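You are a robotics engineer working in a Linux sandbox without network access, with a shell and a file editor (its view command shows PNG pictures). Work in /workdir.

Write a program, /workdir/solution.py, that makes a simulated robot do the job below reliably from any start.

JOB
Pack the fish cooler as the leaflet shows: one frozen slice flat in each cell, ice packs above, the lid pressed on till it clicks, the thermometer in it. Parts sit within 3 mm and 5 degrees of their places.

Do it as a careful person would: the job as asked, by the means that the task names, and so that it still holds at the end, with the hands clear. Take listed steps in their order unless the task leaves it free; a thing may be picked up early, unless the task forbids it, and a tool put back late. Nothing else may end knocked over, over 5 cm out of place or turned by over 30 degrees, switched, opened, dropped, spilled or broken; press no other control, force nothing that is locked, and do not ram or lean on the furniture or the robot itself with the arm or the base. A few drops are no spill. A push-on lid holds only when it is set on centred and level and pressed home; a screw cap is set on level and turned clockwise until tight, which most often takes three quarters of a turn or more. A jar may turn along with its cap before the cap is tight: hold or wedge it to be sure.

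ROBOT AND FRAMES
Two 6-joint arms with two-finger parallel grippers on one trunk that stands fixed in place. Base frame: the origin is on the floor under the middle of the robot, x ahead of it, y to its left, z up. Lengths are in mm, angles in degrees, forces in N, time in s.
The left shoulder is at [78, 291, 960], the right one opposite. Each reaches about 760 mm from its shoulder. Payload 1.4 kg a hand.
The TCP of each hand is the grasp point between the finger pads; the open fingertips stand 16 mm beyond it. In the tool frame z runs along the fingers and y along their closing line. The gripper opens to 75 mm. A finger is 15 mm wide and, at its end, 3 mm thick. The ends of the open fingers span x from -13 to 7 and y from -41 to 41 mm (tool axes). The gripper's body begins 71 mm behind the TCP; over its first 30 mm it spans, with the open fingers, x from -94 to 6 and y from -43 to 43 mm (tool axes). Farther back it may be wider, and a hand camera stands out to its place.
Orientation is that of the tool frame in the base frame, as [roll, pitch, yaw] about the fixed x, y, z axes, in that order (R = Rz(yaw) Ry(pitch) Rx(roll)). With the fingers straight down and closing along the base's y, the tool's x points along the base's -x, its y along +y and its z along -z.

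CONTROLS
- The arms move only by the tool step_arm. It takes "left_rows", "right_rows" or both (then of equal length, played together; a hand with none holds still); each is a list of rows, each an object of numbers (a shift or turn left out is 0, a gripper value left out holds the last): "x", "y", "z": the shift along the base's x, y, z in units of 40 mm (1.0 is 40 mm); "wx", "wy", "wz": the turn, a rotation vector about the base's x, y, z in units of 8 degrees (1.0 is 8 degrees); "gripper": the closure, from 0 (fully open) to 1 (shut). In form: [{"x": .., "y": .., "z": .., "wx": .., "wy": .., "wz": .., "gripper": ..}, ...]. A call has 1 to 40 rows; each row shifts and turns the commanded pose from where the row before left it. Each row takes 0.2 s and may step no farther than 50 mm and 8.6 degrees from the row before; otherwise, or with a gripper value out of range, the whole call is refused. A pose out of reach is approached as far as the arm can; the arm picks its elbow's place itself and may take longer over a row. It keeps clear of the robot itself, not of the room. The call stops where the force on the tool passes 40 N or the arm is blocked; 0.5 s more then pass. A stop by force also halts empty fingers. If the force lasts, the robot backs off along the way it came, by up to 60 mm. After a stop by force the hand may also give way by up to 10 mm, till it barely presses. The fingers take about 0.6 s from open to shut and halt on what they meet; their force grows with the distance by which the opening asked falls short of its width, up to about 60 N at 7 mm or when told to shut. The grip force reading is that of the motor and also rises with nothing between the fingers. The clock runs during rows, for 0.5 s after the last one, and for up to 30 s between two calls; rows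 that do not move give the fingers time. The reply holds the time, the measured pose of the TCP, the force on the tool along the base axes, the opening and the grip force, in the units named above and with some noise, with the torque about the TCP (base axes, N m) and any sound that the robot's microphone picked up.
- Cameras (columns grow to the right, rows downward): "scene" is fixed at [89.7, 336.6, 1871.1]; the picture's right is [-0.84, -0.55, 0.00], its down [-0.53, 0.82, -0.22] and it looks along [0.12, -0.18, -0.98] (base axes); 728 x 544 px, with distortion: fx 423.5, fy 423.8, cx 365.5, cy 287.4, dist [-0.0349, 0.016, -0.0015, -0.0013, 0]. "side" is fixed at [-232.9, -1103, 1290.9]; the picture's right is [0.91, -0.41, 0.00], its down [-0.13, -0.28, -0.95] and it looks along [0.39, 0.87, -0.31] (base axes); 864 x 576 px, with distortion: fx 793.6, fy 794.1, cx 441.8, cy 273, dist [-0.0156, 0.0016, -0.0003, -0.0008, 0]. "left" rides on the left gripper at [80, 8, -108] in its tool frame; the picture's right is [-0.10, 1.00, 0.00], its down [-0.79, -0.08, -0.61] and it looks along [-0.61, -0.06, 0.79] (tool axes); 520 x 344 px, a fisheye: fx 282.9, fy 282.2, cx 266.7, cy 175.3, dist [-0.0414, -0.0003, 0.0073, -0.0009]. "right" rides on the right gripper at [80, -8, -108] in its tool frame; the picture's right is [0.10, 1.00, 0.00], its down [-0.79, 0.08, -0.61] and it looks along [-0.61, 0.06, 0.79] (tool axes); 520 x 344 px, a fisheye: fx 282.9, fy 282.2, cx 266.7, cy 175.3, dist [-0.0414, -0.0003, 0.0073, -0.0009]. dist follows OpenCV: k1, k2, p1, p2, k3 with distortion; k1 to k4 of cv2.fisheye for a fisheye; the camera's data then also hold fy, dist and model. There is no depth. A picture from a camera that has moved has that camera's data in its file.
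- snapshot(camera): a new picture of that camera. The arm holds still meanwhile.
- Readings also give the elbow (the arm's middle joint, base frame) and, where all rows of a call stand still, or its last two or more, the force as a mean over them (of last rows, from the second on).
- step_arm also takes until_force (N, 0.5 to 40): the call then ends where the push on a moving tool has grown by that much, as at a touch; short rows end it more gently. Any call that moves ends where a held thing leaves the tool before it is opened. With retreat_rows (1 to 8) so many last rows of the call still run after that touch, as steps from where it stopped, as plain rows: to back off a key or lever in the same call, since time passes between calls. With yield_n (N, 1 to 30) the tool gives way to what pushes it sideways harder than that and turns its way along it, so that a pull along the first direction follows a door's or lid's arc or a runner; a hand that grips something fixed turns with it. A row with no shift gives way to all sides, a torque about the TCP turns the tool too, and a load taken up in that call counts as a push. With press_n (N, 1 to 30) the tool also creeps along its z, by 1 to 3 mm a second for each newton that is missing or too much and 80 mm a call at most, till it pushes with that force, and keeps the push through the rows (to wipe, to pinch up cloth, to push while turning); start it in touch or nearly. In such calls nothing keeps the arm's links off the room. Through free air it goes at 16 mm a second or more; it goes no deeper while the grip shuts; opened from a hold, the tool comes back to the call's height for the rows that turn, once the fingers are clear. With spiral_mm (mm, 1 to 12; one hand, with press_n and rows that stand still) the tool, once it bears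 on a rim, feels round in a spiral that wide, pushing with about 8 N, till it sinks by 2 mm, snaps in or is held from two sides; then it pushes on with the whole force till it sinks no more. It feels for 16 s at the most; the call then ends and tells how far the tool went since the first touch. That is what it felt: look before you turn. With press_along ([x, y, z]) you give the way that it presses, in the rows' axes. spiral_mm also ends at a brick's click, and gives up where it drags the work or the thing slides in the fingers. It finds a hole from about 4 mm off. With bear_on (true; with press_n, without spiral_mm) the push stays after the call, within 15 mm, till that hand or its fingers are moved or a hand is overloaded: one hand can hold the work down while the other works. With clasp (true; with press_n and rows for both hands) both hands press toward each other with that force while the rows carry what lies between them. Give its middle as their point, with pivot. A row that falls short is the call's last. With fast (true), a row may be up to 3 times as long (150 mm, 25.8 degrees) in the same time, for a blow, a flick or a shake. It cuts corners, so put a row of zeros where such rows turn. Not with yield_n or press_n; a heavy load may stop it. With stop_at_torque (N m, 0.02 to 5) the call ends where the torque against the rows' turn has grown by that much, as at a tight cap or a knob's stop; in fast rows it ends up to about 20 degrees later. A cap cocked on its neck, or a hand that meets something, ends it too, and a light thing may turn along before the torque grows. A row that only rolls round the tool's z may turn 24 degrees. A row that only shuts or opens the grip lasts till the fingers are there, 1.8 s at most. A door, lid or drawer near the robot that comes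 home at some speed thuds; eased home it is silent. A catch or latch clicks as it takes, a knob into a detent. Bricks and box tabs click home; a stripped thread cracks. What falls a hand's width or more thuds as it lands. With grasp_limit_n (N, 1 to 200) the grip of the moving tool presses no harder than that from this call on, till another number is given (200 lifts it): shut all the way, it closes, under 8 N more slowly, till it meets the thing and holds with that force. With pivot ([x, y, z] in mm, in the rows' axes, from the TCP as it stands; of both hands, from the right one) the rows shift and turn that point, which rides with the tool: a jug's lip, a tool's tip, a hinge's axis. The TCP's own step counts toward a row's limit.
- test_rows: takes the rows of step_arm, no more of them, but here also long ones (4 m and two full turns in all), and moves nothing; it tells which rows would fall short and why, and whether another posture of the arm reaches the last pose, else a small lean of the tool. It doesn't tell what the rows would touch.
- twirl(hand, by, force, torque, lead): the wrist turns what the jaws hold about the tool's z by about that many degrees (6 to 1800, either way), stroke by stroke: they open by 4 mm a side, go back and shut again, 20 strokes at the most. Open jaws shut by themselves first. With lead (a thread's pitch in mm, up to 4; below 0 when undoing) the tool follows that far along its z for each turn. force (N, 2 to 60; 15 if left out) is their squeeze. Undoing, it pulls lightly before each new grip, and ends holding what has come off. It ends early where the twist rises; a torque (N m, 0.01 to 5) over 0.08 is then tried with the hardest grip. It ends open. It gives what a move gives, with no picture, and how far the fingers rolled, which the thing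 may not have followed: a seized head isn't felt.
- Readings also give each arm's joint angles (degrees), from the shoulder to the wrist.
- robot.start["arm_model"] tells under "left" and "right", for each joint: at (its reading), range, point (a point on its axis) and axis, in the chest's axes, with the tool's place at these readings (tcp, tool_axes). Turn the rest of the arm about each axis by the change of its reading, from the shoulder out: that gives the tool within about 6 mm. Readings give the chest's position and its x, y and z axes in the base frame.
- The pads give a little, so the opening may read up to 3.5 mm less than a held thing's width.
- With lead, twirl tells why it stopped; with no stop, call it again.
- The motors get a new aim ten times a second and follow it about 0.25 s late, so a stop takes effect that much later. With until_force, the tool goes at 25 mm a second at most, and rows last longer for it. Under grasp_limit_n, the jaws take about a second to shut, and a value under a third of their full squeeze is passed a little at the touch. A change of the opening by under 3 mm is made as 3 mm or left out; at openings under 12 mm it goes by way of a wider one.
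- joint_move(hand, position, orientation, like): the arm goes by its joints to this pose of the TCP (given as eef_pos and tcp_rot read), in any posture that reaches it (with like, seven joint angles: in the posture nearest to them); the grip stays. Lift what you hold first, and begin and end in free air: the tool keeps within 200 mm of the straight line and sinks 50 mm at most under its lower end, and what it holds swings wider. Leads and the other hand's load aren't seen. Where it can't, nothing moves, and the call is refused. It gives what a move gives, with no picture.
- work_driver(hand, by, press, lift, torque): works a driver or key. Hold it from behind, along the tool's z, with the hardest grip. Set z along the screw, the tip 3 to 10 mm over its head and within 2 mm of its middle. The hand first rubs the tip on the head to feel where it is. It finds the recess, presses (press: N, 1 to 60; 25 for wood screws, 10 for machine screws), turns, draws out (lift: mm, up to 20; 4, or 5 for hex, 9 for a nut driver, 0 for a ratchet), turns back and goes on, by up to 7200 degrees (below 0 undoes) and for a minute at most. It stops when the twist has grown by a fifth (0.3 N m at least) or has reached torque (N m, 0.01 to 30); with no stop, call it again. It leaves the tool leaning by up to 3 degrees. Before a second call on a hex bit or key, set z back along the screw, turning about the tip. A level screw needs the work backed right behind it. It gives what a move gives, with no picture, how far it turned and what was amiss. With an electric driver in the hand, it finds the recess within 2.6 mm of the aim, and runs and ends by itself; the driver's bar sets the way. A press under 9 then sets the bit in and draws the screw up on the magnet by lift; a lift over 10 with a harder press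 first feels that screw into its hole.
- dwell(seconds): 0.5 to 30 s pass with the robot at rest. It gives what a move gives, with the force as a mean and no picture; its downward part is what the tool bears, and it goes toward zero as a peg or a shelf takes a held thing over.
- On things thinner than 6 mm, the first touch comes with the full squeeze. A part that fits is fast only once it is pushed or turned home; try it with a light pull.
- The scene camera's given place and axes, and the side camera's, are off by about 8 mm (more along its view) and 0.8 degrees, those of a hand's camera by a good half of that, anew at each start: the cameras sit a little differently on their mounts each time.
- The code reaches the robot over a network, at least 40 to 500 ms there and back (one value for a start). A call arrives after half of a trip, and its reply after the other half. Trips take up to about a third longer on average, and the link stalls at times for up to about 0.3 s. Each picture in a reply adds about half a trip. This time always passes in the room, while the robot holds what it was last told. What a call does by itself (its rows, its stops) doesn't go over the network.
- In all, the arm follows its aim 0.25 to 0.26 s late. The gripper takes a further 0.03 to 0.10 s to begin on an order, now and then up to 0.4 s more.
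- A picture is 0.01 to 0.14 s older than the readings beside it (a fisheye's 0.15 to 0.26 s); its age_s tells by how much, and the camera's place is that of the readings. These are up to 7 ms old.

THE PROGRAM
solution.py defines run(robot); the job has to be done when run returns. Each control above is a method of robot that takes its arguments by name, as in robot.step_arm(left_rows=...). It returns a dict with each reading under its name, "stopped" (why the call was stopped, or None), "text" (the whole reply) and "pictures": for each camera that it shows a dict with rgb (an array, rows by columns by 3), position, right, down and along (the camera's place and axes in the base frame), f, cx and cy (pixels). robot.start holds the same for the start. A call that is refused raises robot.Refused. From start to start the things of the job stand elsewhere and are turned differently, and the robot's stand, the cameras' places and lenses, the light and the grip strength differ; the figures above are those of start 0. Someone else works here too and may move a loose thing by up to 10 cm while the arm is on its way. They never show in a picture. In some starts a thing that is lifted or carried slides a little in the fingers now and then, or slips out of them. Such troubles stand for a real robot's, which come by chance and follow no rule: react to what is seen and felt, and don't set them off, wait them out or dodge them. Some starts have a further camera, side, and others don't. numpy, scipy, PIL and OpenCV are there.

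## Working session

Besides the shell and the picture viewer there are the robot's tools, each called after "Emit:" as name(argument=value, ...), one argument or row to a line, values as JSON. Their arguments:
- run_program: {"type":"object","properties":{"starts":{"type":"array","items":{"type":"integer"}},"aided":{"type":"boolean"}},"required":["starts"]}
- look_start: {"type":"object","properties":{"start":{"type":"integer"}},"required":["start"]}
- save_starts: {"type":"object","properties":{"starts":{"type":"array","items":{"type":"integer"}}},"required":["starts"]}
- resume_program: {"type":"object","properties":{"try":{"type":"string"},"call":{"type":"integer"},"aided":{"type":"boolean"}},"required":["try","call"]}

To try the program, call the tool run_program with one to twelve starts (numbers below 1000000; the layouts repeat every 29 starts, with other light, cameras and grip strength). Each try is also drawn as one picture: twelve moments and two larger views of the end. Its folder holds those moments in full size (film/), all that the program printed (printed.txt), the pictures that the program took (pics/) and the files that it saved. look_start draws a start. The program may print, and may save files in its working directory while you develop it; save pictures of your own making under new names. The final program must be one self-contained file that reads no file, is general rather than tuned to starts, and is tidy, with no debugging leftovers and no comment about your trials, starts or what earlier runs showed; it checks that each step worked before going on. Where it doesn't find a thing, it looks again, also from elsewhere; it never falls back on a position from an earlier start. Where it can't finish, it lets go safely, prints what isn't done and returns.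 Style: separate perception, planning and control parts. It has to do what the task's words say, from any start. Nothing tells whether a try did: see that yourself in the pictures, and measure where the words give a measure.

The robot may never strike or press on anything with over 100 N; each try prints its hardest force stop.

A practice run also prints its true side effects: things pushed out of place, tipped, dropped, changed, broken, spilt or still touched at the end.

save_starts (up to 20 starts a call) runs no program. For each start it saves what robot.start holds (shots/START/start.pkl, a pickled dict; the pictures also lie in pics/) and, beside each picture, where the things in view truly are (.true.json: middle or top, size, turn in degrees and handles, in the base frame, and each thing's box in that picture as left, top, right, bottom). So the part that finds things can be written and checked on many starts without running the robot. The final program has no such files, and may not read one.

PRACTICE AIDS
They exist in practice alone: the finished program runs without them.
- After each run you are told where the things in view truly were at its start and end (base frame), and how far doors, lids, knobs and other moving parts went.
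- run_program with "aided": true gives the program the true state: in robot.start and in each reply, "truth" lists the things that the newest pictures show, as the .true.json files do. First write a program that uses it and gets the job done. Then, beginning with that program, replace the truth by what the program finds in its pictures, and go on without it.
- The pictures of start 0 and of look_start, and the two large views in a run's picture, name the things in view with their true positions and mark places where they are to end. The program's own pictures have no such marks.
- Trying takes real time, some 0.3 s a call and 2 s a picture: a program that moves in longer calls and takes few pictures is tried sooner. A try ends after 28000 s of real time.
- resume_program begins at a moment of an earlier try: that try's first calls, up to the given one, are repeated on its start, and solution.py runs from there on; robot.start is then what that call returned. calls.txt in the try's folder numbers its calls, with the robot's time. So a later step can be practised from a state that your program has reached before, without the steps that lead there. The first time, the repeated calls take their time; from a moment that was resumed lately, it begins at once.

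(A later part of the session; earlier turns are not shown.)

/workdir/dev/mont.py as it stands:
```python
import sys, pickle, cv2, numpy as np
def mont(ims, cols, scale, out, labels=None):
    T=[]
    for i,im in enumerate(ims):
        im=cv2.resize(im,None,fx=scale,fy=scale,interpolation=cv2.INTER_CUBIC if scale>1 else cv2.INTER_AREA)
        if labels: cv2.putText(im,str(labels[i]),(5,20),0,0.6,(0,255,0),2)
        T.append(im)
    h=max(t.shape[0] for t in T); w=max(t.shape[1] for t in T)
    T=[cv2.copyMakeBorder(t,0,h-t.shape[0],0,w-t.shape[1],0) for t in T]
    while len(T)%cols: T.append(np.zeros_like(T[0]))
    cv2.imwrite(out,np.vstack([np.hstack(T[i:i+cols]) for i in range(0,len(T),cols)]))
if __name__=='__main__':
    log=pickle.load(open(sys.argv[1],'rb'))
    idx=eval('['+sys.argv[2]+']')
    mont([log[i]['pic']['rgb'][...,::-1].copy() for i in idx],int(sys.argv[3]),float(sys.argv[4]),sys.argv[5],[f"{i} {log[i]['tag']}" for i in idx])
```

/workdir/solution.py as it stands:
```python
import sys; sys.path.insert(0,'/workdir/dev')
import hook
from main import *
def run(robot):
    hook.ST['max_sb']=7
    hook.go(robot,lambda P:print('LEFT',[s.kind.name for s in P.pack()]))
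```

```bash
cd /workdir/dev && cat src/d_plan.py
```

```text
@dataclass(eq=False)
class Step:
    """A step of the leaflet: where parts of one kind belong in the base's frame, and how they are set there."""
    kind: Kind
    seats: list
    stations: tuple     # heights over the seat at which the hand looks and corrects its aim
    drop: float         # height over the seat at which the part is let go; below zero it is borne down
    push: float         # how far past the seat the soft arm is sent to press the part home
    spread: float       # how far the fingers open to let go


FLOOR, LEDGE, RIM = 12.0, 36.0, 62.0
BAYS = (-76.7, 0.0, 76.7)
STEPS = (Step(LONG, [shift(z=FLOOR)], (56, 32), -1.5, 25, 11),
         Step(CROSS, [level(x, 0, FLOOR, 90) for x in (-38.5, 38.5)], (55,), -1.5, 25, 11),
         Step(SLICE, [level(x, y, FLOOR, 90) for x in BAYS for y in (-37.6, 37.6)], (55,), 2.5, 0, 4.5),
         Step(ICE, [level(x, 0, LEDGE, 90) for x in BAYS], (32,), 0, 0, 5),
         Step(LID, [shift(z=60)], (12,), -1.5, 0, 15),
         Step(THERMOMETER, [level(0, 0, 59.3, 37)], (24,), -1.5, 30, 7))
TRAVEL_HEIGHT = 885.0


def evasion(kind, pose, back):
    """How far ahead a carried part has to go to keep off the trunk, and off the leaflet that leans at the back."""
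    x, _, z = apply(pose, kind.corners()).T
    return max(PLATFORM_EDGE[0] + 25 - x.min(), min(0.0, (back + .55 * (z - TABLE) - x).min()))


def tucked(kind, end, past, height):
    """A part over its seat with one end dipped; that end's foot is so high, and so far past its place."""
    half = kind.size[0] / 2
    return shift(end * (half + past), 0, height) @ turn("y", 7 * end) @ shift(-end * half)


@dataclass(eq=False)
class Grasp:
    """A way to hold a part: the tool's pose in the part's frame, and what the fingers meet there."""
    tool: np.ndarray
    tilt: float
    width: float
    opening: float
    force: float
    cost: float
    fits_cooler: bool


def tool_at(x, y, tip_height, yaw, tilt):
    """The tool pose with the fingertips at a point; tilted fingers point away from the camera's side."""
    return level(x, y, tip_height, yaw) @ turn("y", -tilt) @ DOWN @ shift(-1.5, 0, -16)


def grasp_family(tips, yaws, tilts, best_tilt, width, opening, force, cost=0.0, fits_cooler=True):
    return [Grasp(turn("z", flip) @ tool_at(*tips, yaw, tilt), tilt, width, opening, force,
                  cost + abs(tilt - best_tilt) / 8, fits_cooler) for flip in (0, 180) for yaw in yaws for tilt in tilts]


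GRASPS = {
    BASE: grasp_family((0, 81, 47), (0, 180), (0, 15), 0, 12, 34, 45)
    + grasp_family((120, 0, 47), (90, -90), (0, 15), 0, 12, 34, 45),
    LONG: grasp_family((-56, 0, 9), (0,), (0, 8, 16), 0, 3, 22, 35),
    CROSS: grasp_family((-18, 0, 27), (0,), (0, 8, 16, 24), 4, 3, 22, 35),
    SLICE: grasp_family((0, 0, 11), (0,), (-8, 0, 4, 10, 15, 20, 24, 28), 12, 50, 66, 20)
    + grasp_family((0, 0, 7), (0,), (-16, 36), 12, 50, 66, 20, 2, False)
    + grasp_family((0, 0, 7), (90,), (-24, -16, -8, 0, 12, 24), 12, 62, 75, 20, 5, False),
    ICE: grasp_family((-3, 0, 7.5), (0,), (0, 8, 15, 22, 30, 38), 16, 56, 72, 30)
    + grasp_family((-30, 0, 5), (0,), (30, 38, 46), 16, 56, 72, 50, 3, False),
    LID: grasp_family((56.3, 0, 21.5), (90, -90), (0, 8, 15, 22, 30, 36), 10, 56, 72, 45),
    THERMOMETER: [grasp for askew in (-60, -30, 0, 30, 60, 90) for grasp in
                  grasp_family((0, 0, 19), (askew - 37,), (-8, 0, 8, 16, 24), 6, 35, 52, 25, abs(askew) / 30)],
}


def suits_seat(kind, grasp, seat):
    """Whether the fingers' slanted backs and fronts keep off the cooler's rim at that seat."""
    backs_to_wall = kind is SLICE and (seat @ grasp.tool)[1, 0] * seat[1, 3] < 0
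    return grasp.fits_cooler and (grasp.tilt >= 10 or not backs_to_wall)


def strain(model, tool):
    """A cost for working at this pose and above it; infinite where the arm cannot."""
    leeway, clearance = model.room(tool)
    for rise in (35, TRAVEL_HEIGHT - tool[2, 3]) if leeway > 2 else ():
        leeway, clearance = np.minimum((leeway, clearance), np.add(model.room(shift(z=rise) @ tool), 2))
    if leeway <= 2 or clearance < -9:
        return math.inf
    return max(0.0, 14 - leeway) / 4 + max(0.0, 14 - clearance) * .1 + max(0.0, 4 - clearance) * .7


def finger_room(part, grasp, others):
    """Whether the open fingers come down beside the part without meeting a neighbour."""
    tips = part.pose @ grasp.tool @ shift(z=16)
    sweep = Kind("fingers", (24, grasp.opening + 12, 0), [])
    return not any(overlap(sweep, levelled(tips), other.kind, other.pose) for other in others if other is not part)


@dataclass
class Move:
    """One hand takes one part to a goal: in the base's frame if it is a seat's, else on the table."""
    cost: float
    hand: str
    part: Part
    grasp: Grasp
    goal: np.ndarray
    seat: int = None


def picks_for(models, part, others):
    """Cost, hand and grasp of each way to take a part, the easiest first."""
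    picks = [(grasp.cost + 2 * model.setbacks[grasp] + strain(model, part.pose @ grasp.tool), hand, grasp)
             for grasp in GRASPS[part.kind] for hand, model in models.items()]
    return sorted(((cost + (0 if finger_room(part, grasp, others) else 6), hand, grasp)
                   for cost, hand, grasp in picks if cost < math.inf), key=lambda pick: pick[0])


def placings_for(models, kind, base, seats):
    """Cost, goal and seat of each way to set a part in the cooler, by hand and grasp."""
    placings = {}
    for index, seat in seats.items():
        for goal in (seat, seat @ turn("z", 180)):
            for grasp in GRASPS[kind]:
                for hand, model in models.items():
                    cost = strain(model, base @ goal @ grasp.tool) if suits_seat(kind, grasp, goal) else math.inf
                    if cost < math.inf:
                        placings.setdefault((hand, grasp), []).append((cost, goal, index))
    return placings


def direct_moves(models, part, others, placings, base):
    return [Move(cost + more + abs(yaw_of(inverse(part.pose) @ base @ goal)) / 90, hand, part, grasp, goal, seat)
            for cost, hand, grasp in picks_for(models, part, others)
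            for more, goal, seat in placings.get((hand, grasp), ())]


def free_places(part, others, ground):
    """Level poses for a part within the ground's outline, with room for the fingers on both sides."""
    roomy = Kind("room", (part.kind.size[0] + 8, part.kind.size[1] + 40, 0), [])
    for x in np.arange(ground[:, 0].min() + 20, ground[:, 0].max(), 16):
        for y in np.arange(ground[:, 1].min() + 20, ground[:, 1].max(), 16):
            for yaw in range(0, 180, 20):
                pose = level(x, y, TRAY, yaw)
                inside = all(cv2.pointPolygonTest(ground, (float(a), float(b)), True) > -4
                             for a, b, _ in apply(pose, part.kind.corners()[:4]))
                if inside and not any(overlap(roomy, pose, other.kind, other.pose) for other in others
                                      if other is not part):
                    yield pose


def relay_move(models, part, others, placings, ground):
    """The best move of a part to a place on its tray from which a hand can take it to a seat."""
    best, least = None, math.inf
    picks = picks_for(models, part, others)
    for pose in sorted(free_places(part, others, ground), key=lambda pose: apart(pose, part.pose)) if picks else ():
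        if picks[0][0] + apart(pose, part.pose) / 200 > least:
            break
        onward = min(grasp.cost + strain(models[hand], pose @ grasp.tool) + min(way[0] for way in ways)
                     for (hand, grasp), ways in placings.items())
        for cost, hand, grasp in picks:
            for goal in (pose, pose @ turn("z", 180)):
                total = cost + onward + apart(goal, part.pose) / 200 + abs(yaw_of(inverse(part.pose) @ goal)) / 120
                if total < least:
                    total += strain(models[hand], goal @ grasp.tool)
                    if total < least:
                        best, least = Move(total, hand, part, grasp, goal), total
    return best


def next_move(models, choice, others, base, seats, ground):
    """The best move of one of some parts to a seat, hard seats first; failing that, a relay on the way there."""
    placings = placings_for(models, choice[0].kind, base, seats) if choice else {}
    moves = [move for part in choice for move in direct_moves(models, part, others, placings, base)]
    if moves:
        served = {move.seat: {other.part for other in moves if other.seat == move.seat} for move in moves}
        return min(moves, key=lambda move: move.cost + 2 * len(served[move.seat]))
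    for part in sorted(choice, key=lambda part: -part.pose[1, 3]):
        move = relay_move(models, part, others, placings, ground) if placings and part.kind in (SLICE, ICE) else None
        if move is not None:
            return move
    return None


def base_cost(model, base):
    """How hard the hardest seat is for that arm to serve, with the cooler standing there."""
    worst = 0.0
    for step in STEPS:
        for seat in step.seats:
            ways = placings_for({model.hand: model}, step.kind, base, {0: seat})
            worst = max(worst, min((grasp.cost + way[0] for (_, grasp), goals in ways.items() for way in goals),
                                   default=math.inf))
    return worst


def cooler_move(model, base, others):
    """The shortest slide of the cooler to where the arm serves its seats with ease; None if it stands well."""
    best, least = None, base_cost(model, base.pose)
    for distance in range(20, 141, 20):
        goal = shift(-distance if base.pose[0, 3] > 420 else distance) @ base.pose
        if least <= 2.6 or any(overlap(BASE, goal, other.kind, other.pose, -3) for other in others):
            break
        grips = [(grasp.cost + strain(model, base.pose @ grasp.tool) + strain(model, goal @ grasp.tool)
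                  + abs((goal @ grasp.tool)[1, 3] - goal[1, 3]) / 20, grasp) for grasp in GRASPS[BASE]]
        cost, grasp = min(grips, key=lambda grip: grip[0])
        there = base_cost(model, goal)
        if cost < math.inf and there < least - .3:
            best, least = Move(cost, model.hand, base, grasp, goal), there
    return best
```

```bash
cd /workdir/dev && sed -n 1,345p src/e_ctrl.py
```

```text
# ======================================================================================================
# Control
# ======================================================================================================

SNUG = 0.6      # the share of the allowed misfit beyond which a slice or an ice pack is corrected


class Setback(Exception):
    """A step went wrong in a way that another attempt may mend."""


class Link:
    """The robot, the newest readings that it gave, and the number of clicks that it has heard."""

    def __init__(self, robot):
        self.robot, self.reply, self.clicks = robot, robot.start, 0

    def step(self, hand, rows, **options):
        """Plays rows for one hand; returns why they were cut short, if they were."""
        self.reply = self.robot.step_arm(**{hand + "_rows": rows}, **options)
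        self._listen(self.reply)
        return self.reply["stopped"] or ("out of reach" if "out of reach" in self.reply["text"] else None)

    def snapshot(self, camera):
        reply = self.robot.snapshot(camera=camera)
        self._listen(reply)
        return reply["pictures"][camera]

    def _listen(self, reply):
        self.clicks += bool(re.search(r"heard:.*(click|snap)", reply.get("text", "")))


@dataclass
class Load:
    """A held part: its pose in the tool frame, how it was taken and where from."""
    kind: Kind
    pose: np.ndarray
    grasp: Grasp
    origin: np.ndarray


@dataclass
class Sitter:
    """A part on its seat: its pose in the seat's frame, the hand and grasp that set it there, and its checks."""
    offset: np.ndarray
    hand: str
    tool: np.ndarray
    checked: bool = False
    slides: int = 0


class Arm:
    """One arm, moved by where its hand truly is. Its soft joints are followed up by the readings."""

    def __init__(self, link, hand):
        self.link, self.hand = link, hand
        self.command = self.reading()
        self.bias = np.zeros(6)
        self.picture = link.reply["pictures"][hand]
        self.model = ArmModel(hand, inverse(self.command) @ stated_pose(self.picture))
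        self.load, self.back = None, math.inf

    def reading(self):
        rotation = Rotation.from_euler("xyz", self.link.reply[self.hand + "_tcp_rot"], degrees=True)
        return frame(rotation.as_matrix(), self.link.reply[self.hand + "_eef_pos"])

    def pose(self):
        return self.model.true_pose(self.reading())

    def opening(self):
        return self.link.reply[self.hand + "_grip_width"]

    def holds(self):
        return self.load is not None and self.opening() > .4 * self.load.grasp.width

    def lag(self):
        """How much higher the hand stays than it would in free air: a measure of what bears it up."""
        return self.reading()[2, 3] + self.bias[2] - self.command[2, 3]

    def error(self, target):
        return gap(self.reading(), self.model.reading_for(target))

    def aim(self, goal):
        """The tool pose that puts the held part at a goal."""
        return goal @ inverse(self.load.pose)

    # ---- Moving

    def _play(self, commands, stride):
        rows = []
        for command in commands:
            step = gap(self.command, command)
            count = max(1, math.ceil(norm(step[:3]) / stride), math.ceil(norm(step[3:]) / 8))
            row = step / count / (40, 40, 40, 8, 8, 8)
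            rows += [dict(zip(("x", "y", "z", "wx", "wy", "wz"), map(float, row)))] * count
            self.command = command
        rows.append({"x": 0.0})
        for first in range(0, len(rows), 40):
            reason = self.link.step(self.hand, rows[first:first + 40])
            if reason:
                self._halt(reason)
        self._check_load()

    def _halt(self, reason):
        self.command = self.reading() if "now the measured" in reason else moved(self.reading(), self.bias)
        if "left the tool" in reason:
            self.link.step(self.hand, [{"x": 0.0}] * 4)
        raise Setback(f"the {self.hand} hand was stopped ({reason})")

    def _check_load(self):
        if self.load is not None and not self.holds():
            raise Setback(f"the {self.load.kind.name} has slipped out of the fingers")

    def _way(self, targets):
        """Readings along straight lines through true poses, turning the way that suits the wrist."""
        readings, way = [self.reading()] + [self.model.reading_for(target) for target in targets], []
        for start, end in zip(readings, readings[1:]):
            first, last = joints_for(self.hand, start), joints_for(self.hand, end)
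            line = end[:3, 3] - start[:3, 3]
            count = max(1, math.ceil(norm(line) / 34), math.ceil(abs(last - first)[[0, 4, 5]].max() / 7))
            way += [frame(forward(self.hand, first + share * (last - first))[:3, :3], start[:3, 3] + share * line)
                    for share in np.arange(1, count) / count] + [end]
        return way

    def _follow(self, way, stride):
        self._play([moved(pose, self.bias) for pose in way], stride)
        behind = gap(self.reading(), self.command) - self.bias
        if norm(behind[:3]) > 30:
            self._halt("far off its course")
        self.bias += .25 * np.clip(behind, -8, 8)

    def move(self, *targets, stride=36):
        """Goes straight through true poses in free air."""
        self._follow(self._way(targets), stride)

    def travel(self, target):
        """Goes to a pose by way of the travelling height, and round the trunk."""
        here = self.pose()
        stops = [shift(z=max(0.0, TRAVEL_HEIGHT - pose[2, 3])) @ pose for pose in (here, target)]
        if apart(here, target) < 90 and norm(gap(here, target)[3:]) < 25 and here[2, 3] > TRAVEL_HEIGHT - 30:
            stops = []
        *way, end = self._way(stops + [target])
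        self._follow([nearest_allowed(self.hand, shift(self._evasion(self.model.true_pose(pose))) @ pose)
                      for pose in way] + [end], 36)

    def _evasion(self, pose):
        return 0.0 if self.load is None else evasion(self.load.kind, pose @ self.load.pose, self.back)

    def rise(self, height, stride=12):
        """Goes straight up from where the hand is, giving up any push."""
        self.move(shift(z=height) @ self.pose(), stride=stride)

    def nudge(self, step, stride=10):
        self._play([moved(self.command, step)], stride)

    def settle(self, target, within=0.7, tries=7):
        """Makes up for the joints' friction and sag until the hand is at the target."""
        for _ in range(tries):
            error = self.error(target)
            if norm(error[:2]) < within and abs(error[2]) < 2 * within and norm(error[3:]) < .6 * within:
                return
            self.nudge(.85 * error)
        if norm(self.error(target)[:3]) > 6:
            raise Setback(f"the {self.hand} hand does not get to its place")

    def lower(self, target, stride=6.0):
        """Comes down to the target in short, corrected steps; returns how far above it the hand was held up."""
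        free, steer = None, np.zeros(2)
        for _ in range(30):
            error, height = self.error(target), self.reading()[2, 3]
            if error[2] > -.6:
                break
            drop = min(stride, max(.3 - error[2], 1.5))
            aside = np.clip(steer + .7 * error[:2], -7, 7) - steer
            steer += aside
            self.nudge(np.r_[aside, -drop, .7 * error[3:]])
            free = self.lag() if free is None or height - self.reading()[2, 3] > .6 * drop else free
            if self.lag() > free + 9:
                break
        return -self.error(target)[2]

    def press(self, depth):
        """Presses down by sending the soft arm that far past what it rests on, or until a click."""
        clicks = self.link.clicks
        for _ in range(int(depth / 8) + 3):
            if self.lag() > depth or self.link.clicks > clicks:
                break
            self.nudge(np.r_[0, 0, -8, 0, 0, 0], 8)
        self.ease()

    def ease(self):
        """Gives up a downward push."""
        if self.lag() > 3:
            self.nudge(np.r_[0, 0, self.lag() - 1, 0, 0, 0], 15)

    def drag(self, change):
        """Sets the fingertips lightly on what lies just below them, moves it in its plane, and eases off."""
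        slack = gap(self.reading(), self.command)
        for _ in range(10):
            if gap(self.reading(), self.command)[2] > slack[2] - 5:
                self.nudge(np.r_[0, 0, -2, 0, 0, 0])
        target = change @ self.pose()
        for _ in range(24):
            error = self.error(target)
            there = norm(error[:2]) < .5
            if there and abs(error[5]) < .7:
                break
            self.nudge(np.r_[unit(error[:2]) * np.clip(norm(error[:2]), 0 if there else 1.2, 3), 0, 0, 0, .8 * error[5]])
        self._play([moved(self.reading(), slack)], 15)

    def grip(self, opening, force=None):
        options = {} if force is None else {"grasp_limit_n": force}
        if force is not None or abs(opening - self.opening()) > 1.5:
            self.link.step(self.hand, [{"gripper": float(np.clip(1 - opening / 75, 0, 1))}], **options)

    def let_go(self, spread):
        self.load = None
        self.ease()
        self.grip(self.opening() + spread)
        self.move(shift(z=12) @ self.pose(), shift(z=55) @ self.pose(), stride=12)

    # ---- Looking

    def _view(self, pose):
        view = View(self.picture, pose)
        view.cover_hand(self.model.mount(), self.opening())
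        return view

    def look(self, at_load=True):
        """A view from the hand. What it holds is measured in it, and then ruled out of it."""
        self.picture = self.link.snapshot(self.hand)
        tool = self.model.true_pose(stated_pose(self.picture) @ inverse(self.model.stated_mount))
        view = self._view(tool @ self.model.mount())
        if self.load is not None and at_load:
            pose = held_pose(view, self.load.kind, tool, tool @ self.load.pose)
            if pose is None:
                raise Setback(f"the {self.load.kind.name} is not seen in the fingers")
            self.load.pose = inverse(tool) @ pose
        self._cover_load(view)
        view.cover_trunk()
        return view

    def _cover_load(self, view):
        if self.load is not None:
            view.cover(apply(inverse(self.model.mount()) @ self.load.pose, self.load.kind.corners(1)))

    def _has_room(self, pose):
        leeway, clearance = self.model.room(pose)
        hangs_low = self.load is not None and apply(pose @ self.load.pose, self.load.kind.corners())[:, 2].min() < 830
        return leeway > 2 and clearance > 4 and not hangs_low and self._evasion(pose) == 0

    def viewpoint(self, tool, part, lowest, also=None):
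        """A pose, turned like the tool, that shows as much of a part (and of another) as can be, and that share."""
        view = self._view(np.eye(4))
        self._cover_load(view)
        points, more = part.marks(), (also or part).marks()
        best, best_merit = (None, 0.0), -math.inf
        for depth in range(70, 211, 20):
            for ahead in range(-60, 61, 20):
                for aside in range(-160, 161, 40):
                    pose = frame(tool[:3, :3], points.mean(0) - tool[:3, :3] @ (ahead, aside, depth))
                    view.pose = pose @ self.model.mount()
                    shown = view.share_shown(points)
                    merit = .7 * shown + .3 * view.share_shown(more) - norm(pose[:3, 3] - tool[:3, 3]) / 700
                    if merit > best_merit and pose[2, 3] >= lowest and self._has_room(pose):
                        best, best_merit = (pose, shown), merit
        return best

    def look_at(self, part, tool=None, lowest=TRAVEL_HEIGHT - 10, also=None):
        """Goes to where a part shows well, with the hand turned like the tool or as suits the arm, and looks."""
        x, y = part.pose[:2, 3]
        bearing = math.degrees(math.atan2(y - 300 * SIDES[self.hand], x - 60))
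        tools = [tool_at(x, y, 860, bearing + roll, tilt) for roll in (0, -30, 30) for tilt in (10, 30, -10, 45)]
        best, most = None, 0.0
        for turned in tools if tool is None else [tool] + tools:
            pose, shown = self.viewpoint(turned, part, lowest, also)
            best, most = (pose, shown) if shown > most + .1 else (best, most)
            if most > (.4 if self.load else .6):
                break
        if best is None:
            raise Setback(f"the {self.hand} hand finds no place to look at the {part.kind.name} from")
        self.travel(best)
        return self.look()


class Packer:
    """Takes the leaflet's steps one by one, and keeps track of where everything is."""
    PARKS = ((190, 500, 990), (210, 170, 990))

    def __init__(self, robot):
        self.link = Link(robot)
        self.arms = {hand: Arm(self.link, hand) for hand in SIDES}
        self.models = {hand: arm.model for hand, arm in self.arms.items()}
        self.base, self.parts, self.ground = None, [], None
        self.sitting = {step.kind.name: {} for step in STEPS}
        self.lost_at, self.clicks_before = None, 0

    # ---- Getting to know the table and the arms

    def park(self, hand, index=0):
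        x, y, z = self.PARKS[index]
        target = level(x, y * SIDES[hand], z, 0) @ turn("y", -10) @ DOWN
        if apart(self.arms[hand].pose(), target) > 30:
            self.arms[hand].travel(target)

    def use(self, hand):
        """One arm, with the other out of its way."""
        self.park("left" if hand == "right" else "right")
        return self.arms[hand]

    def overhead_views(self):
        views = []
        for index in (1, 0):
            for hand in SIDES:
                self.park(hand, index)
            views.append(View(self.link.snapshot("scene")))
        return views

    def find_parts(self):
        parts = survey([View(self.link.robot.start["pictures"]["scene"])] + self.overhead_views())
        self.base = next((part for part in parts if part.kind is BASE), None)
        self.parts = [part for part in parts if part is not self.base]
        corners = [apply(part.pose, part.kind.corners()[:4])[:, :2] for part in parts if part.kind in (SLICE, ICE)]
        if self.base is None or len(corners) < 4:
            raise Setback("the cooler and its contents are not seen")
        self.ground = cv2.convexHull(np.vstack(corners).astype(np.float32))[:, 0]
        for arm in self.arms.values():
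            arm.back = self.base.pose[0, 3] + 125

    def calibrate(self, hand):
        """Learns how the arm and its camera deviate, from pictures of the parts in many postures."""
        arm = self.use(hand)
        landmarks = [self.base] + [part for part in self.parts if part.kind in (LID, ICE, SLICE)]
        calibration = Calibration(ArmModel(hand, arm.model.stated_mount), landmarks)
        arm.model = self.models[hand] = calibration.model
        for target, tool in calibration_tour(hand, landmarks):
            pose, _ = arm.viewpoint(tool, target, 865)
            if pose is not None:
                arm.travel(pose)
                arm.look()
                calibration.add(arm.picture, arm.opening(), target)
        if calibration.pictures < 4:
            raise Setback(f"the {hand} hand does not see the parts where the fixed camera does")
        for index, part in enumerate(landmarks):
            part.pose = calibration.landmark(index)
```

```bash
cd /workdir/dev && sed -n 345,700p src/e_ctrl.py
```

```text
            part.pose = calibration.landmark(index)

    def prepare(self):
        self.find_parts()
        for hand in ("right", "left"):
            self.calibrate(hand)
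        for part in self.parts:
            if part.kind is THERMOMETER:
                self.sight(self.arms["left"].look_at(part), part)
        return True

    # ---- Finding things

    def packed(self):
        return [Part(step.kind, self.base.pose @ step.seats[index] @ sitter.offset)
                for step in STEPS for index, sitter in self.sitting[step.kind.name].items()]

    def sight(self, view, part, least_seen=.3):
        """Updates a part's pose from a picture, also if it has been moved; tells whether it is there."""
        others = [other for other in self.parts + self.packed() if other is not part and other.kind is part.kind]
        pose = locate(view, part, others, least_seen)
        if pose is not None:
            part.pose = pose
        return pose is not None

    def sight_cooler(self, arm, tool=None):
        view = arm.look_at(self.base, tool)
        if not self.sight(view, self.base, .2):
            found = survey(self.overhead_views(), kinds=[self.base.kind]) if arm.load is None else []
            if found:
                self.base.pose = aligned(found[0].pose, self.base.pose)
            raise Setback("the cooler is not where it was")
        return view

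    def look_for(self, kind, wanted):
        """Looks for parts until that many are known: where one was lost, from overhead, then all over the table."""
        def known():
            return [part for part in self.parts + self.packed() if part.kind is kind]

        def look_round(place):
            arm = self.use("left" if place[1, 3] > 20 else "right")
            arm.grip(75)
            view = arm.look_at(Part(BASE, levelled(place, TABLE - 40)))
            for pose in scour(view, kind, place):
                if len(known()) < wanted and not any(same_spot(kind, pose, other.pose) for other in known()):
                    self.parts.append(Part(kind, pose))

        if self.lost_at is not None and len(known()) < wanted:
            look_round(self.lost_at)
        self.lost_at = None
        if len(known()) < wanted:
            self.parts += survey(self.overhead_views(), self.parts + self.packed(), [kind])
        for y in range(620, -400, -200):
            for x in (300, 500):
                if len(known()) < wanted:
                    look_round(shift(x, y))

    # ---- Picking and placing

    def take_hold(self, arm, part, grasp):
        """Closes the fingers on a part; returns its pose in the tool frame."""
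        kind, expected = part.kind, part.pose
        arm.grip(grasp.opening)
        view = arm.look_at(part, part.pose @ grasp.tool, part.pose[2, 3] + kind.size[2] + 60)
        if not self.sight(view, part):
            self.parts = [other for other in self.parts if other is not part]
            raise Setback(f"the {kind.name} is not where it was")
        change = gap(expected, part.pose)
        if norm(change[:2]) > 25 or abs(change[5]) > 25 or strain(arm.model, part.pose @ grasp.tool) == math.inf:
            raise Setback(f"the {kind.name} does not lie as expected")
        clearance = kind.size[2] - (grasp.tool @ shift(z=16))[2, 3] + 10
        arm.move(shift(z=clearance) @ part.pose @ grasp.tool)
        arm.settle(shift(z=clearance) @ part.pose @ grasp.tool, 1.5)
        view = arm.look()
        if view.share_shown(part.marks()) > .3 and not sharpen(view, part):
            raise Setback(f"the {kind.name} is not under the hand")
        target = part.pose @ grasp.tool
        arm.settle(shift(z=clearance - 4) @ target, 1.0)
        if arm.lower(target) > 3:
            raise Setback(f"the fingers do not come down beside the {kind.name}")
        arm.settle(target, .8, 3)
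        arm.grip(0, grasp.force)
        if not max(grasp.width - 4.5, 1) < arm.opening() < grasp.width + 3:
            closed = arm.opening()
            arm.grip(grasp.opening)
            raise Setback(f"the fingers closed to {closed} mm on the {kind.name}")
        slip = gap(target, arm.pose())[:3]
        slip -= target[:3, 1] * (slip @ target[:3, 1])
        return inverse(shift(*slip) @ target) @ part.pose

    def pick(self, arm, part, grasp):
        arm.load = Load(part.kind, self.take_hold(arm, part, grasp), grasp, part.pose)
        self.parts.remove(part)
        grasped_at = arm.pose()[2, 3]
        arm.rise(50, 8)
        if arm.pose()[2, 3] < grasped_at + 22:
            raise Setback(f"the {part.kind.name} does not come free")

    def place(self, arm, step, goal):
        """Sets the held part on a seat, correcting the aim by sight on the way down."""
        def target(height):
            return arm.aim(shift(z=height) @ self.base.pose @ goal)

        self.sight_cooler(arm, target(0))
        if strain(arm.model, target(0)) == math.inf:
            raise Setback(f"the {step.kind.name}'s place is out of reach")
        self.clicks_before = self.link.clicks
        arm.travel(target(step.stations[0] + 8))
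        for height in step.stations:
            if arm.lower(target(height + 2), 12) > 4:
                raise Setback(f"the {step.kind.name} is held up above its place")
            arm.settle(target(height + 2), 1.0)
            view = arm.look(at_load=height == step.stations[0])
            if step.kind is not LID and not sharpen(view, self.base):
                raise Setback("the cooler is not under the hand")
            arm.settle(target(height))
        if step.kind is ICE:
            self.tuck_in(arm, self.base.pose @ goal)
        if step.kind is THERMOMETER:
            self.find_hole(arm, goal, view.pose[:3, 3])
        if not step.push and arm.lower(target(step.drop + 3), 8) < 3:
            arm.settle(target(step.drop + 2), tries=4)
        arm.lower(target(step.drop), 4)
        if step.push:
            arm.press(step.push)
        if -arm.error(target(max(step.drop, 0)))[2] > (8 if step.push else 3.5):
            raise Setback(f"the {step.kind.name} does not go down into its place")

    def find_hole(self, arm, goal, eye):
        """Lowers the thermometer into the lid. Where its tip meets the lid instead, that tells how far along
        the line of sight the hole truly is; failing that, it is tried round about."""
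        def target(height):
            return arm.aim(shift(*around, height) @ self.base.pose @ goal)

        sight = apply(self.base.pose @ goal, (0, 0, STEM)) - eye
        ahead = unit(sight[:2])
        aside = np.array([-ahead[1], ahead[0]])
        for attempt, around in enumerate(2.5 * np.array([0 * ahead, 0 * ahead, ahead, -ahead, aside, -aside])):
            arm.settle(target(STEM + 6))
            above = arm.lower(target(6), 4) + 6
            if above < 8:
                return
            if attempt == 0:
                self.base.pose = shift(*sight * (above + .5 - STEM) / sight[2]) @ self.base.pose
            arm.nudge(np.r_[0, 0, arm.lag() + 8, 0, 0, 0])
        raise Setback("the thermometer does not find its hole")

    @staticmethod
    def tuck_in(arm, seat):
        """Dips one end of a pack that barely fits into the cooler, and lets it down along that wall."""
        def target(end, past, height):
            return arm.aim(seat @ tucked(arm.load.kind, end, past, height))

        end = min((1, -1), key=lambda end: strain(arm.model, target(end, 0, 3)) + 2 * target(end, 0, 3)[2, 2])
        arm.move(target(end, -5, 32), stride=8)
        arm.settle(target(end, -5, 32), 1.5)
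        for past, height in ((-5, 19), (2, 3)):
            arm.settle(target(end, past, 32 if past < 0 else 19), 1.0, 3)
            if arm.lower(target(end, past, height), 7) > 4:
                raise Setback(f"the {arm.load.kind.name} catches on the rim")

    def put_down(self, arm, goal):
        """Sets the held part down outside the cooler."""
        arm.travel(arm.aim(shift(z=35) @ goal))
        try:
            arm.look()
        except Setback:
            self.lost_at = goal
        arm.settle(arm.aim(shift(z=20) @ goal), 1.0)
        arm.lower(arm.aim(shift(z=-4) @ goal), 6)
        self.parts.append(Part(arm.load.kind, goal))
        arm.let_go(12)

    def slide_cooler(self):
        """Slides the cooler by its wall to where all of it is within easy reach."""
        move = cooler_move(self.models["left"], self.base, self.parts) if self.base.kind is BASE else None
        if move is not None:
            arm = self.use("left")
            held = inverse(self.take_hold(arm, self.base, move.grasp))
            arm.move(shift(*gap(self.base.pose, move.goal)[:2]) @ self.base.pose @ held, stride=5)
            self.base.pose = levelled(arm.pose() @ inverse(held), self.base.pose[2, 3])
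            arm.let_go(16)
            self.sight_cooler(arm)
        return True

    def carry(self, step):
        """Takes one part of this step to a free seat, or on its way there."""
        kind, sitting = step.kind, self.sitting[step.kind.name]
        self.look_for(kind, kind.count)
        choice = [part for part in self.parts if part.kind is kind]
        choice = [part for part in choice if part.meets(self.base)] or choice
        seats = {index: seat for index, seat in enumerate(step.seats) if index not in sitting}
        move = next_move(self.models, choice, self.parts, self.base.pose, seats, self.ground)
        if move is None:
            self.slide_cooler()
            raise Setback(f"there is no {kind.name} within reach")
        try:
            self.perform(step, move)
        except Setback:
            self.models[move.hand].setbacks[move.grasp] += 1
            raise

    def perform(self, step, move):
        arm = self.use(move.hand)
        self.pick(arm, move.part, move.grasp)
        if move.seat is None:
            self.put_down(arm, move.goal)
            return
        for tries_left in (3, 2, 1, 0):
            try:
                self.place(arm, step, move.goal)
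                break
            except Setback as setback:
                if not tries_left or not arm.holds():
                    raise
                print(f"Setback: {setback}.")
        self.sitting[step.kind.name][move.seat] = Sitter(np.eye(4), move.hand, move.goal @ move.grasp.tool)
        arm.let_go(step.spread)

    def tidy(self):
        """Frees and raises the hands after a setback."""
        for arm in self.arms.values():
            if arm.holds():
                self.put_down(arm, arm.load.origin)
            elif arm.load is not None:
                self.lost_at, arm.load = arm.pose(), None
            if arm.pose()[2, 3] < TRAVEL_HEIGHT - 80:
                arm.rise(TRAVEL_HEIGHT - 20 - arm.pose()[2, 3])

    # ---- Checking and correcting

    def examine(self, step, index):
        """Measures how a part sits on its seat, and once more from higher up if that leaves a doubt."""
        sitter, seat, offsets = self.sitting[step.kind.name][index], step.seats[index], []
        arm = self.use(sitter.hand)
        arm.grip(75)
        for lowest in (TRAVEL_HEIGHT - 20, TRAVEL_HEIGHT + 20):
            view = arm.look_at(Part(step.kind, self.base.pose @ seat), self.base.pose @ sitter.tool, lowest, self.base)
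            if not self.sight(view, self.base, .2):
                self.sight_cooler(arm)
                continue
            offset = seat_offset(view, step.kind, self.base, seat, sitter.offset)
            offsets += [] if offset is None else [offset]
            if offsets and misfit(step.kind, offsets[-1]) < SNUG:
                break
        if offsets:
            sitter.offset, sitter.checked = min(offsets, key=lambda offset: misfit(step.kind, offset)), True
        else:
            self.lost_at = self.base.pose @ seat
            del self.sitting[step.kind.name][index]

    def slide(self, step, index):
        """Corrects a flat part that lies a little off its seat, with the fingertips on its top."""
        arm, sitter = self.use("left"), self.sitting[step.kind.name][index]
        goal = self.base.pose @ step.seats[index]
        touches = [tool_at(0, 0, step.kind.size[2], yaw, tilt) for yaw in (0, 180) for tilt in (0, 10, 20, 30)]
        touch = min(touches, key=lambda touch: strain(arm.model, goal @ touch) + 3 * touch[2, 2])
        sitter.checked, sitter.slides = False, sitter.slides + 1
        arm.grip(26)
        arm.travel(shift(z=45) @ goal @ sitter.offset @ touch)
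        sharpen(arm.look(), self.base)
        goal = self.base.pose @ step.seats[index]
        start = goal @ levelled(sitter.offset, 0)
        arm.settle(shift(z=40) @ start @ touch, 1.5)
        arm.lower(shift(z=5) @ start @ touch, 8)
        arm.drag(shift(*.3 * unit(gap(start, goal)[:2])) @ goal @ inverse(start))
        arm.nudge(np.r_[0, 0, 8, 0, 0, 0], 4)
        arm.rise(45)

    def close(self, step):
        """Presses on the middle of the lid until it clicks; if it will not, it has to be set on anew."""
        arm, sitting = self.use("left"), self.sitting[LID.name]
        lid = Part(LID, self.base.pose @ step.seats[0])
        touches = [tool_at(0, 0, LID_TOP, yaw, tilt) for yaw in (0, 90, 180, 270) for tilt in (0, 10, 20)]
        touch = min(touches, key=lambda touch: strain(arm.model, lid.pose @ touch) + 20 * touch[2, 2])
        arm.grip(30)
        if not self.sight(arm.look_at(lid, lid.pose @ touch), lid):
            self.lost_at = lid.pose
            sitting.clear()
            return
        arm.move(shift(z=30) @ lid.pose @ touch)
        arm.settle(shift(z=25) @ lid.pose @ touch, 1.5)
        arm.lower(shift(z=-2) @ lid.pose @ touch, 9)
        arm.press(60 if self.link.clicks == self.clicks_before else 40)
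        arm.rise(45)
        if self.link.clicks == self.clicks_before:
            self.parts.append(lid)
            sitting.clear()
            raise Setback("the lid does not click")
        sitting[0].checked = True
        self.base = Part(CLOSED, levelled(lid.pose, self.base.pose[2, 3]))

    def advance(self, step):
        """Does the next thing that this step needs; tells whether it is complete."""
        sitting = self.sitting[step.kind.name]
        for index in [index for index in sitting if not sitting[index].checked]:
            self.close(step) if step.kind is LID else self.examine(step, index)
        for index, sitter in list(sitting.items()):
            if step.kind in (SLICE, ICE) and SNUG < misfit(step.kind, sitter.offset) < math.inf and sitter.slides < 5:
                self.slide(step, index)
                return False
            if misfit(step.kind, sitter.offset) > 1:
                self.parts.append(Part(step.kind, self.base.pose @ step.seats[index] @ sitting.pop(index).offset))
        if len(sitting) == len(step.seats):
            return True
        self.carry(step)
        return False

    def persist(self, attempt, tries):
        """Repeats an attempt until it reports success, mending setbacks in between."""
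        for _ in range(tries):
            try:
                self.tidy()
                if attempt():
                    return True
            except Setback as setback:
                print(f"Setback: {setback}.")
        return False

    def withdraw(self):
        """Lets go of whatever is held and takes the hands clear."""
        def park_both():
            for hand in SIDES:
                self.park(hand)
            return True
        self.persist(park_both, 4)

    def pack(self, steps=STEPS):
        """Does the job as far as it can; returns the steps that are not done."""
        left = list(steps)
        if self.persist(self.prepare, 3):
            self.persist(self.slide_cooler, 3)
            while left and self.persist(lambda: self.advance(left[0]), 4 * len(left[0].seats) + 8):
                left.pop(0)
        self.withdraw()
        return left


def run(robot):
    left = Packer(robot).pack()
    print("Not done: " + ", ".join(step.kind.name for step in left) + "." if left else "The cooler is packed.")
```

```bash
cd /workdir/dev && ls -t | head -80; cat y2.py; cat hook.py; ls /workdir/runs | tail -30; df -h /workdir | tail -1
```

```text
y2.py
__pycache__
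main.py
hook.py
w5.py
w4.py
y1.py
x9.py
x8.py
x7.py
x6.py
src
x5.py
x4.py
x3.py
x2.py
x1.py
s8.py
s7.py
s6.py
s5.py
s4.py
s3.py
s2.py
s1.py
m1.py
ov2.py
u7.py
ed.py
trunk.pkl
main_probe.py
src_v1
w6.py
w3.py
w2.py
w1.py
u9.py
u8.py
ov.py
u6.py
u5.py
u4.py
u3.py
views.pkl
u2.py
u1.py
build.sh
t7.py
t6.py
t5.py
t4.py
t3.py
cal.pkl
t2.py
t1.py
vis0.py
mont.py
lib0.py
import sys,pickle,glob
from main import *
np.set_printoptions(precision=1,suppress=True,linewidth=220)
for s in sys.argv[1:]:
    print('==',s)
    ims=[]
    for i in (0,1):
        d=pickle.load(open(f'../runs/{s}/raw/{i:03d}.pkl','rb')); v=View(d['pic'])
        if i==0: print([(t['name'][:5],t['centre'],t['yaw']) for t in d['truth'] if 'divider' in t['name']])
        for kind in (LONG,CROSS):
            for score,pose in detect(v,kind,WORK_AREA,3,kind.rests_on,kind.count+3):
                p,r=fit_part(v,kind,pose,(3,3,3,.2,.2,2),3)
                print(i,kind.name[:4],'%.2f'%score,pose[:2,3],'->',p[:3,3],'%.0f'%yaw_of(p),r.matched,r.in_view,r.total)
        t=[t for t in d['truth'] if 'long' in t['name']][0]
        u=v.pixels(np.array(t['centre'],float)).astype(int)
        ims.append(cv2.resize(d['pic']['rgb'][max(0,u[1]-70):u[1]+70,u[0]-70:u[0]+70,::-1],(420,420),interpolation=cv2.INTER_CUBIC))
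    cv2.imwrite(f'/tmp/{s}.png',np.hstack(ims))
cv2.imwrite('/workdir/v/a.png',np.vstack([np.hstack([cv2.imread(f'/tmp/{s}.png') for s in sys.argv[1+k:3+k]]) for k in range(0,len(sys.argv)-1,2)]))
"""Development wrapper: logs calls, fits and overlays; the program itself is main.py."""
import sys, pickle, time, traceback, os, functools, shutil
import main
from main import *
np.set_printoptions(precision=1,suppress=True,linewidth=220)
LOG=None; ST=dict(n=-1,calls=0,view=None,truth=None,img=None,t=0,tag='',depth=0); MOT=[]
class Abort(BaseException): pass
def log(*a): print(f"[{ST['calls']}/{ST['t']:.0f}s]",*a,file=LOG,flush=True)
def p4(T): return '(%.1f %.1f %.1f y%.1f l%.1f)'%(*T[:3,3],yaw_of(T),lean_of(T))
def truths(kind):
    out=[]
    for t in ST['truth'] or []:
        if kind.name in t['name']:
            out.append(level(t['centre'][0],t['centre'][1],t['centre'][2]-kind.size[2]/2,t['yaw']+(90 if kind in(SLICE,ICE) else 0)))
    return out
def flush():
    if ST['img'] is not None:
        cv2.putText(ST['img'],f"{ST['n']} {ST['tag']}",(5,22),0,.7,(0,255,0),2); cv2.imwrite(f"o/{ST['n']:03d}.jpg",ST['img'])
def wrap(owner,name,after=None,before=None):
    f=getattr(owner,name)
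    @functools.wraps(f)
    def g(*a,**k):
        if before: before(*a,**k)
        r=f(*a,**k)
        if after: after(r,*a,**k)
        return r
    setattr(owner,name,g)
def install():
    global LOG
    LOG=open('log.txt','w'); os.makedirs('o',exist_ok=True); os.makedirs('raw',exist_ok=True); shutil.copy(main.__file__,'main_copy.py')
    def snapshot(self,camera):
        flush(); r=self.robot.snapshot(camera=camera); ST['calls']+=1; ST['n']+=1; ST['truth']=r.get('truth'); p=r['pictures'][camera]
        ST['img']=cv2.resize(p['rgb'][...,::-1].copy(),None,fx=1.5,fy=1.5,interpolation=cv2.INTER_CUBIC); ST['rgb']=p['rgb']
        ST['tag']=[f.name for f in traceback.extract_stack() if f.filename.endswith(('main.py','solution.py')) and f.name not in('look','g','look_at','sight_cooler')][-1]
        arm=ST['packer'].arms.get(camera)
        pickle.dump(dict(pic=p,truth=ST['truth'],model=arm and arm.model,load=arm and arm.load and (arm.load.kind.name,arm.load.pose),base=ST['packer'].base and ST['packer'].base.pose,reply={k:v for k,v in self.reply.items() if k not in('pictures','truth','arm_model')}),open(f"raw/{ST['n']:03d}.pkl",'wb'))
        log('PIC',ST['n'],camera,ST['tag']); return p
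    Link.snapshot=snapshot
    def stepped(r,self,hand,rows,**k):
        ST['calls']+=1; q=self.reply; ST['t']=q['time_s']; arm=ST['packer'].arms[hand]
        MOT.append(dict(hand=hand,cmd=arm.command.copy(),read=arm.reading(),true=arm.pose(),F=q[hand+'_force'],M=q[hand+'_ft_torque'],n=len(rows),call=ST['calls'],w=q[hand+'_grip_width'],who=[f.name for f in traceback.extract_stack() if f.name not in('g','nudge','_play','stepped')][-1]))
        extra=[l for l in q['text'].split('\n') if not l.startswith(('left','right','time_s','chest'))]
        extra=[l for l in extra if any(w in l.lower() for w in('sound','click','thud','stop','heard','short','reach'))]
        if r or extra: log('   !!',r,extra)
    wrap(Link,'step',stepped)
    def a_nudge(r,self,*a,**k):
        if 'press' in [f.name for f in traceback.extract_stack()]: log('      p',p4(self.pose()),'lag %.1f'%self.lag(),self.link.reply[self.hand+'_force'])
    wrap(Arm,'nudge',a_nudge)
    f0=main.fit
    def fit(view,shapes,poses_for,*a,**k):
        r=f0(view,shapes,poses_for,*a,**k); ST['fit']=r
        if ST['img'] is not None and view.rgb.shape[:2]==ST['rgb'].shape[:2] and view.fisheye and np.array_equal(view.rgb[::40,::40],ST['rgb'][::40,::40]) and r.matched.sum()>.5*r.in_view.sum():
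            for sh,T in zip(shapes,poses_for(r.values)):
                for ol in sh:
                    u=view.project(apply(T,ol.seen_from(inverse(T)[:3,3])[0]))
                    for x,c in zip(u,view.is_clear(u)):
                        if c: cv2.circle(ST['img'],tuple(np.round(((x+.5)*1.5-.5)*16).astype(int)),12,(0,255,0),-1,cv2.LINE_AA,4)
        return r
    main.fit=fit
    def fs():
        r=ST['fit']; return f"m{r.matched[0]:.0f}/{r.in_view[0]:.0f}/{r.total[0]:.0f} s{r.surprise:.1f}"
    def a_refit(r,view,kind,guess,*a,**k):
        log('   refit',kind.name,fs(),'NONE' if r is None else p4(r)+' d'+str(untwist(inverse(guess)@r)))
    wrap(main,'refit',a_refit)
    wrap(main,'held_pose',lambda r,view,kind,tool,guess: log('   load',fs(),'NONE' if r is None else untwist(inverse(guess)@r)))
    def a_seat(r,view,kind,base,seat,guess):
        tb,tp=truths(BASE),truths(kind); o=''
        if tb and tp:
            S=aligned(tb[0],base.pose)@seat; t=min(tp,key=lambda t:apart(t,S)); o='truth '+str(untwist(inverse(S)@aligned(t,S))[[0,1,2,5]])
        log('  SEAT',kind.name,seat[:2,3],None if r is None else untwist(r),o)
    wrap(main,'seat_offset',a_seat)
    wrap(Calibration,'add',lambda r,self,*a: log('   cal',r,f"{ST['fit'].matched.sum():.0f}/{ST['fit'].in_view.sum():.0f} s{ST['fit'].surprise:.1f}"))
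    wrap(Packer,'calibrate',lambda r,self,h: log('CAL',h,self.models[h].values*np.r_[[1]*6,[10]*3,[1]*9]))
    wrap(Packer,'find_parts',lambda r,self: log('PARTS',' '.join(p.kind.name[:3]+str(np.r_[p.pose[:2,3],yaw_of(p.pose)].round().astype(int)) for p in [self.base]+self.parts)))
    mv=lambda m,*a,**k: log('MOVE',None if m is None else f'{m.part.kind.name} {m.hand} tilt {m.grasp.tilt} cost {m.cost:.1f} {p4(m.part.pose)} -> {p4(m.goal)} seat {m.seat}')
    wrap(main,'next_move',mv); wrap(main,'cooler_move',mv)
    def b_calls(*a,**k): ST['c0']=ST['calls']
    wrap(Arm,'drag',lambda r,self,c: log('   drag',ST['calls']-ST['c0'],'want',gap(ST['p0'],c@ST['p0'])[[0,1,5]],'got',gap(ST['p0'],self.pose())[[0,1,2,5]]),lambda self,c: ST.update(c0=ST['calls'],p0=self.pose()))
    for nm in ('settle','lower'):
        wrap(Arm,nm,lambda r,self,t,*a,nm=nm,**k: log('  ',nm,ST['calls']-ST['c0'],self.error(t),'lag %.1f'%self.lag(),self.link.reply[self.hand+'_force'] if nm!='settle' else ''),b_calls)
    wrap(Arm,'grip',lambda r,self,o,f=None: log('   grip %.0f'%o,'->',self.opening(),self.link.reply[self.hand+'_finger_force']))
    wrap(Arm,'press',lambda r,self,d: log('   PRESS',d,'clicks',self.link.clicks,p4(ST['p0']),'->',p4(self.pose())),lambda self,d: ST.update(p0=self.pose()))
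    def a_ends(r,*a):
        if abs(r)>.5: log('   ends',r)
    wrap(main,'ends_offset',a_ends)
    wrap(Packer,'slide',before=lambda self,st,i: log('SLIDE',st.kind.name,i))
    def init(self,*a):
        Exception.__init__(self,*a); log('SETBACK',*a); ST['sb']=ST.get('sb',0)+1
        if ST['sb']>ST.get('max_sb',8): raise Abort()
    Setback.__init__=init
    def save(self,*a,**k):
        link=self.link; robot,reply=link.robot,link.reply; link.robot=None
        pickle.dump(self,open(f"state_{ST['calls']}.pkl",'wb')); link.robot=robot; log('STATE',ST['calls'],a[0].kind.name if a else '')
    for nm in ('advance','slide_cooler'):
        if hasattr(Packer,nm): wrap(Packer,nm,before=save)
def load(state):
    P=pickle.load(open(state,'rb')); byname={k.name:k for k in KINDS+(CLOSED,)}
    for p in P.parts+[P.base]: p.kind=byname[p.kind.name]
    return P
def go(robot,job,state=None):
    install(); t0=time.process_time()
    if state:
        P=load(state); P.link.robot=robot; ST['calls']=int(state.split('_')[-1][:-4])
    else: P=Packer(robot)
    ST['packer']=P
    try: job(P)
    except Abort: print('ABORTED after too many setbacks')
    except Exception: log(traceback.format_exc()); print(traceback.format_exc()[-400:])
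    flush(); pickle.dump(MOT,open('mot.pkl','wb')); log('END cpu %.0f'%(time.process_time()-t0))
009_start19
010_start0
010_start19
010_start28
010_start5
011_start0
012_start0
013_start0
014_start0
015_start0
015_start1
015_start28
015_start5
016_start0
017_start0
017_start1
017_start28
017_start5
018_start0
018_start1
018_start16
018_start24
019_start13
019_start18
019_start2
019_start21
019_start26
019_start3
019_start6
019_start9
/dev/vda        252G  5.6G   76G   7% /
```

```bash
cd /workdir/dev && ls ../shots | tr '\n' ' '; ls ../shots/2 ../shots/2/pics; cat ../shots/2/pics/*scene.true.json | head -c 1500; echo; cat t2.py | head -40; ls ../runs | tr '\n' ' '
```

```text
0 1 10 11 12 13 14 15 16 17 18 19 2 20 21 22 23 24 25 26 27 28 29 3 30 31 32 33 34 35 36 37 38 39 4 5 6 7 8 9 ../shots/2:
pics
start.pkl

../shots/2/pics:
000_left.json
000_left.png
000_left.true.json
000_right.json
000_right.png
000_right.true.json
000_scene.json
000_scene.png
000_scene.true.json
000_side.json
000_side.png
000_side.true.json
{"time_s": 0.0, "things": [{"name": "blue cooler base", "centre": [488.0, 119.0, 771.0], "size": [252.0, 174.0, 62.0], "yaw": -79.0, "tilt": 0, "foot_top_z": [740.0, 802.0], "box": [320, 306, 469, 441]}, {"name": "long divider", "centre": [370.0, 430.0, 756.0], "size": [226.0, 3.0, 24.0], "yaw": -91.0, "tilt": 0, "foot_top_z": [744.0, 768.0], "box": [467, 259, 571, 292]}, {"name": "cross divider", "centre": [331.0, 475.0, 765.0], "size": [148.0, 3.0, 42.0], "yaw": -91.0, "tilt": 0, "foot_top_z": [744.0, 786.0], "box": [499, 239, 571, 263]}, {"name": "cross divider", "centre": [291.0, 476.0, 765.0], "size": [148.0, 3.0, 42.0], "yaw": -91.0, "tilt": 0, "foot_top_z": [744.0, 786.0], "box": [493, 221, 565, 245]}, {"name": "frozen fish slice", "centre": [291.0, -98.0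, 753.0], "size": [50.0, 62.0, 18.0], "yaw": -81.0, "tilt": 0, "foot_top_z": [744.0, 762.0], "box": [259, 298, 277, 328]}, {"name": "frozen fish slice", "centre": [292.0, -190.0, 753.0], "size": [50.0, 62.0, 18.0], "yaw": -95.0, "tilt": 0, "foot_top_z": [744.0, 762.0]}, {"name": "frozen fish slice", "centre": [293.0, -282.0, 753.0], "size": [50.0, 62.0, 18.0], "yaw": -86.0, "tilt": 0, "foot_top_z": [744.0, 762.0], "box": [165, 324, 192, 354]}, {"name": "frozen fish slice", "centre": [374.0, -97.0, 753.0], "size": [50.0, 62.0, 18.0], "yaw": -98.0, "tilt": 0, "foot_top_z": [744.0, 762.0], "box": [270, 336, 288, 366]}, {"name": "frozen fish slice", "centre": [375.0, -189.0, 753.0], "size": [50.0, 62.0, 18.0], "yaw": -84.0
from vis0 import *
from mont import mont
import sys
np.set_printoptions(precision=1,suppress=True,linewidth=200)
out={}
for s in (0,15,23,25):
    log=pickle.load(open(f'../runs/006_start{s}/log.pkl','rb'))
    st=pickle.load(open(f'../runs/006_start{s}/start.pkl','rb'))
    b=[t for t in st['truth'] if 'base' in t['name']][0]
    B=flat(b['centre'][0],b['centre'][1],740,b['yaw']); ims=[]; rows=[]
    E={'left':np.eye(4),'right':np.eye(4)}
    for i,e in enumerate(log):
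        if e['tag']!='cal': continue
        h=e['cam']; v=View(e['pic']); F=v.rgb[...,2]-v.rgb[...,0]
        G=frame(Rot.from_euler('xyz',e['read'][h+'_tcp_rot'],degrees=True).as_matrix(),e['read'][h+'_eef_pos'])
        GC=inv(G)@v.T
        P,T,N=rect(120,81,62)
        best=None
        for E0 in (E[h],np.eye(4)):
          for Rs in ((20,14,8,4,2.5,2),(35,25,14,8,4,2.5,2)):
            Tco,r,q,n,ok=fit(v,F,inv(G@E0@GC)@B,P,T,N,Rs=Rs)
            sc=(abs(r)<.5).sum()
            if best is None or sc>best[0]: best=(sc,Tco,r)
        sc,Tco,r=best
        Gt=B@inv(Tco)@inv(GC); D=inv(G)@Gt
        if sc>80: E[h]=D
        q=np.array(e['read'][h+'_joint angles'])
        if s in(0,23): print(s,h[0],i,sc,np.median(abs(r)).round(2),'tool',untwist(D),'base',Gt[:3,3]-G[:3,3],Rot.from_matrix(Gt[:3,:3]@G[:3,:3].T).as_rotvec(degrees=True),'q',q[[0,1,3,4,5,6]])
        rows.append(dict(i=i,h=h,sc=sc,G=G,GC=GC,Tco=Tco,q=q,B=B))
    out[s]=dict(rows=rows,model=st['arm_model'])
pickle.dump(out,open('cal.pkl','wb'))
003_start7 004_start0 005_start0 006_start0 006_start15 006_start23 006_start25 007_start0 007_start4 008_start0 009_start0 009_start19 010_start0 010_start19 010_start28 010_start5 011_start0 012_start0 013_start0 014_start0 015_start0 015_start1 015_start28 015_start5 016_start0 017_start0 017_start1 017_start28 017_start5 018_start0 018_start1 018_start16 018_start24 019_start13 019_start18 019_start2 019_start21 019_start26 019_start3 019_start6 019_start9 
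```

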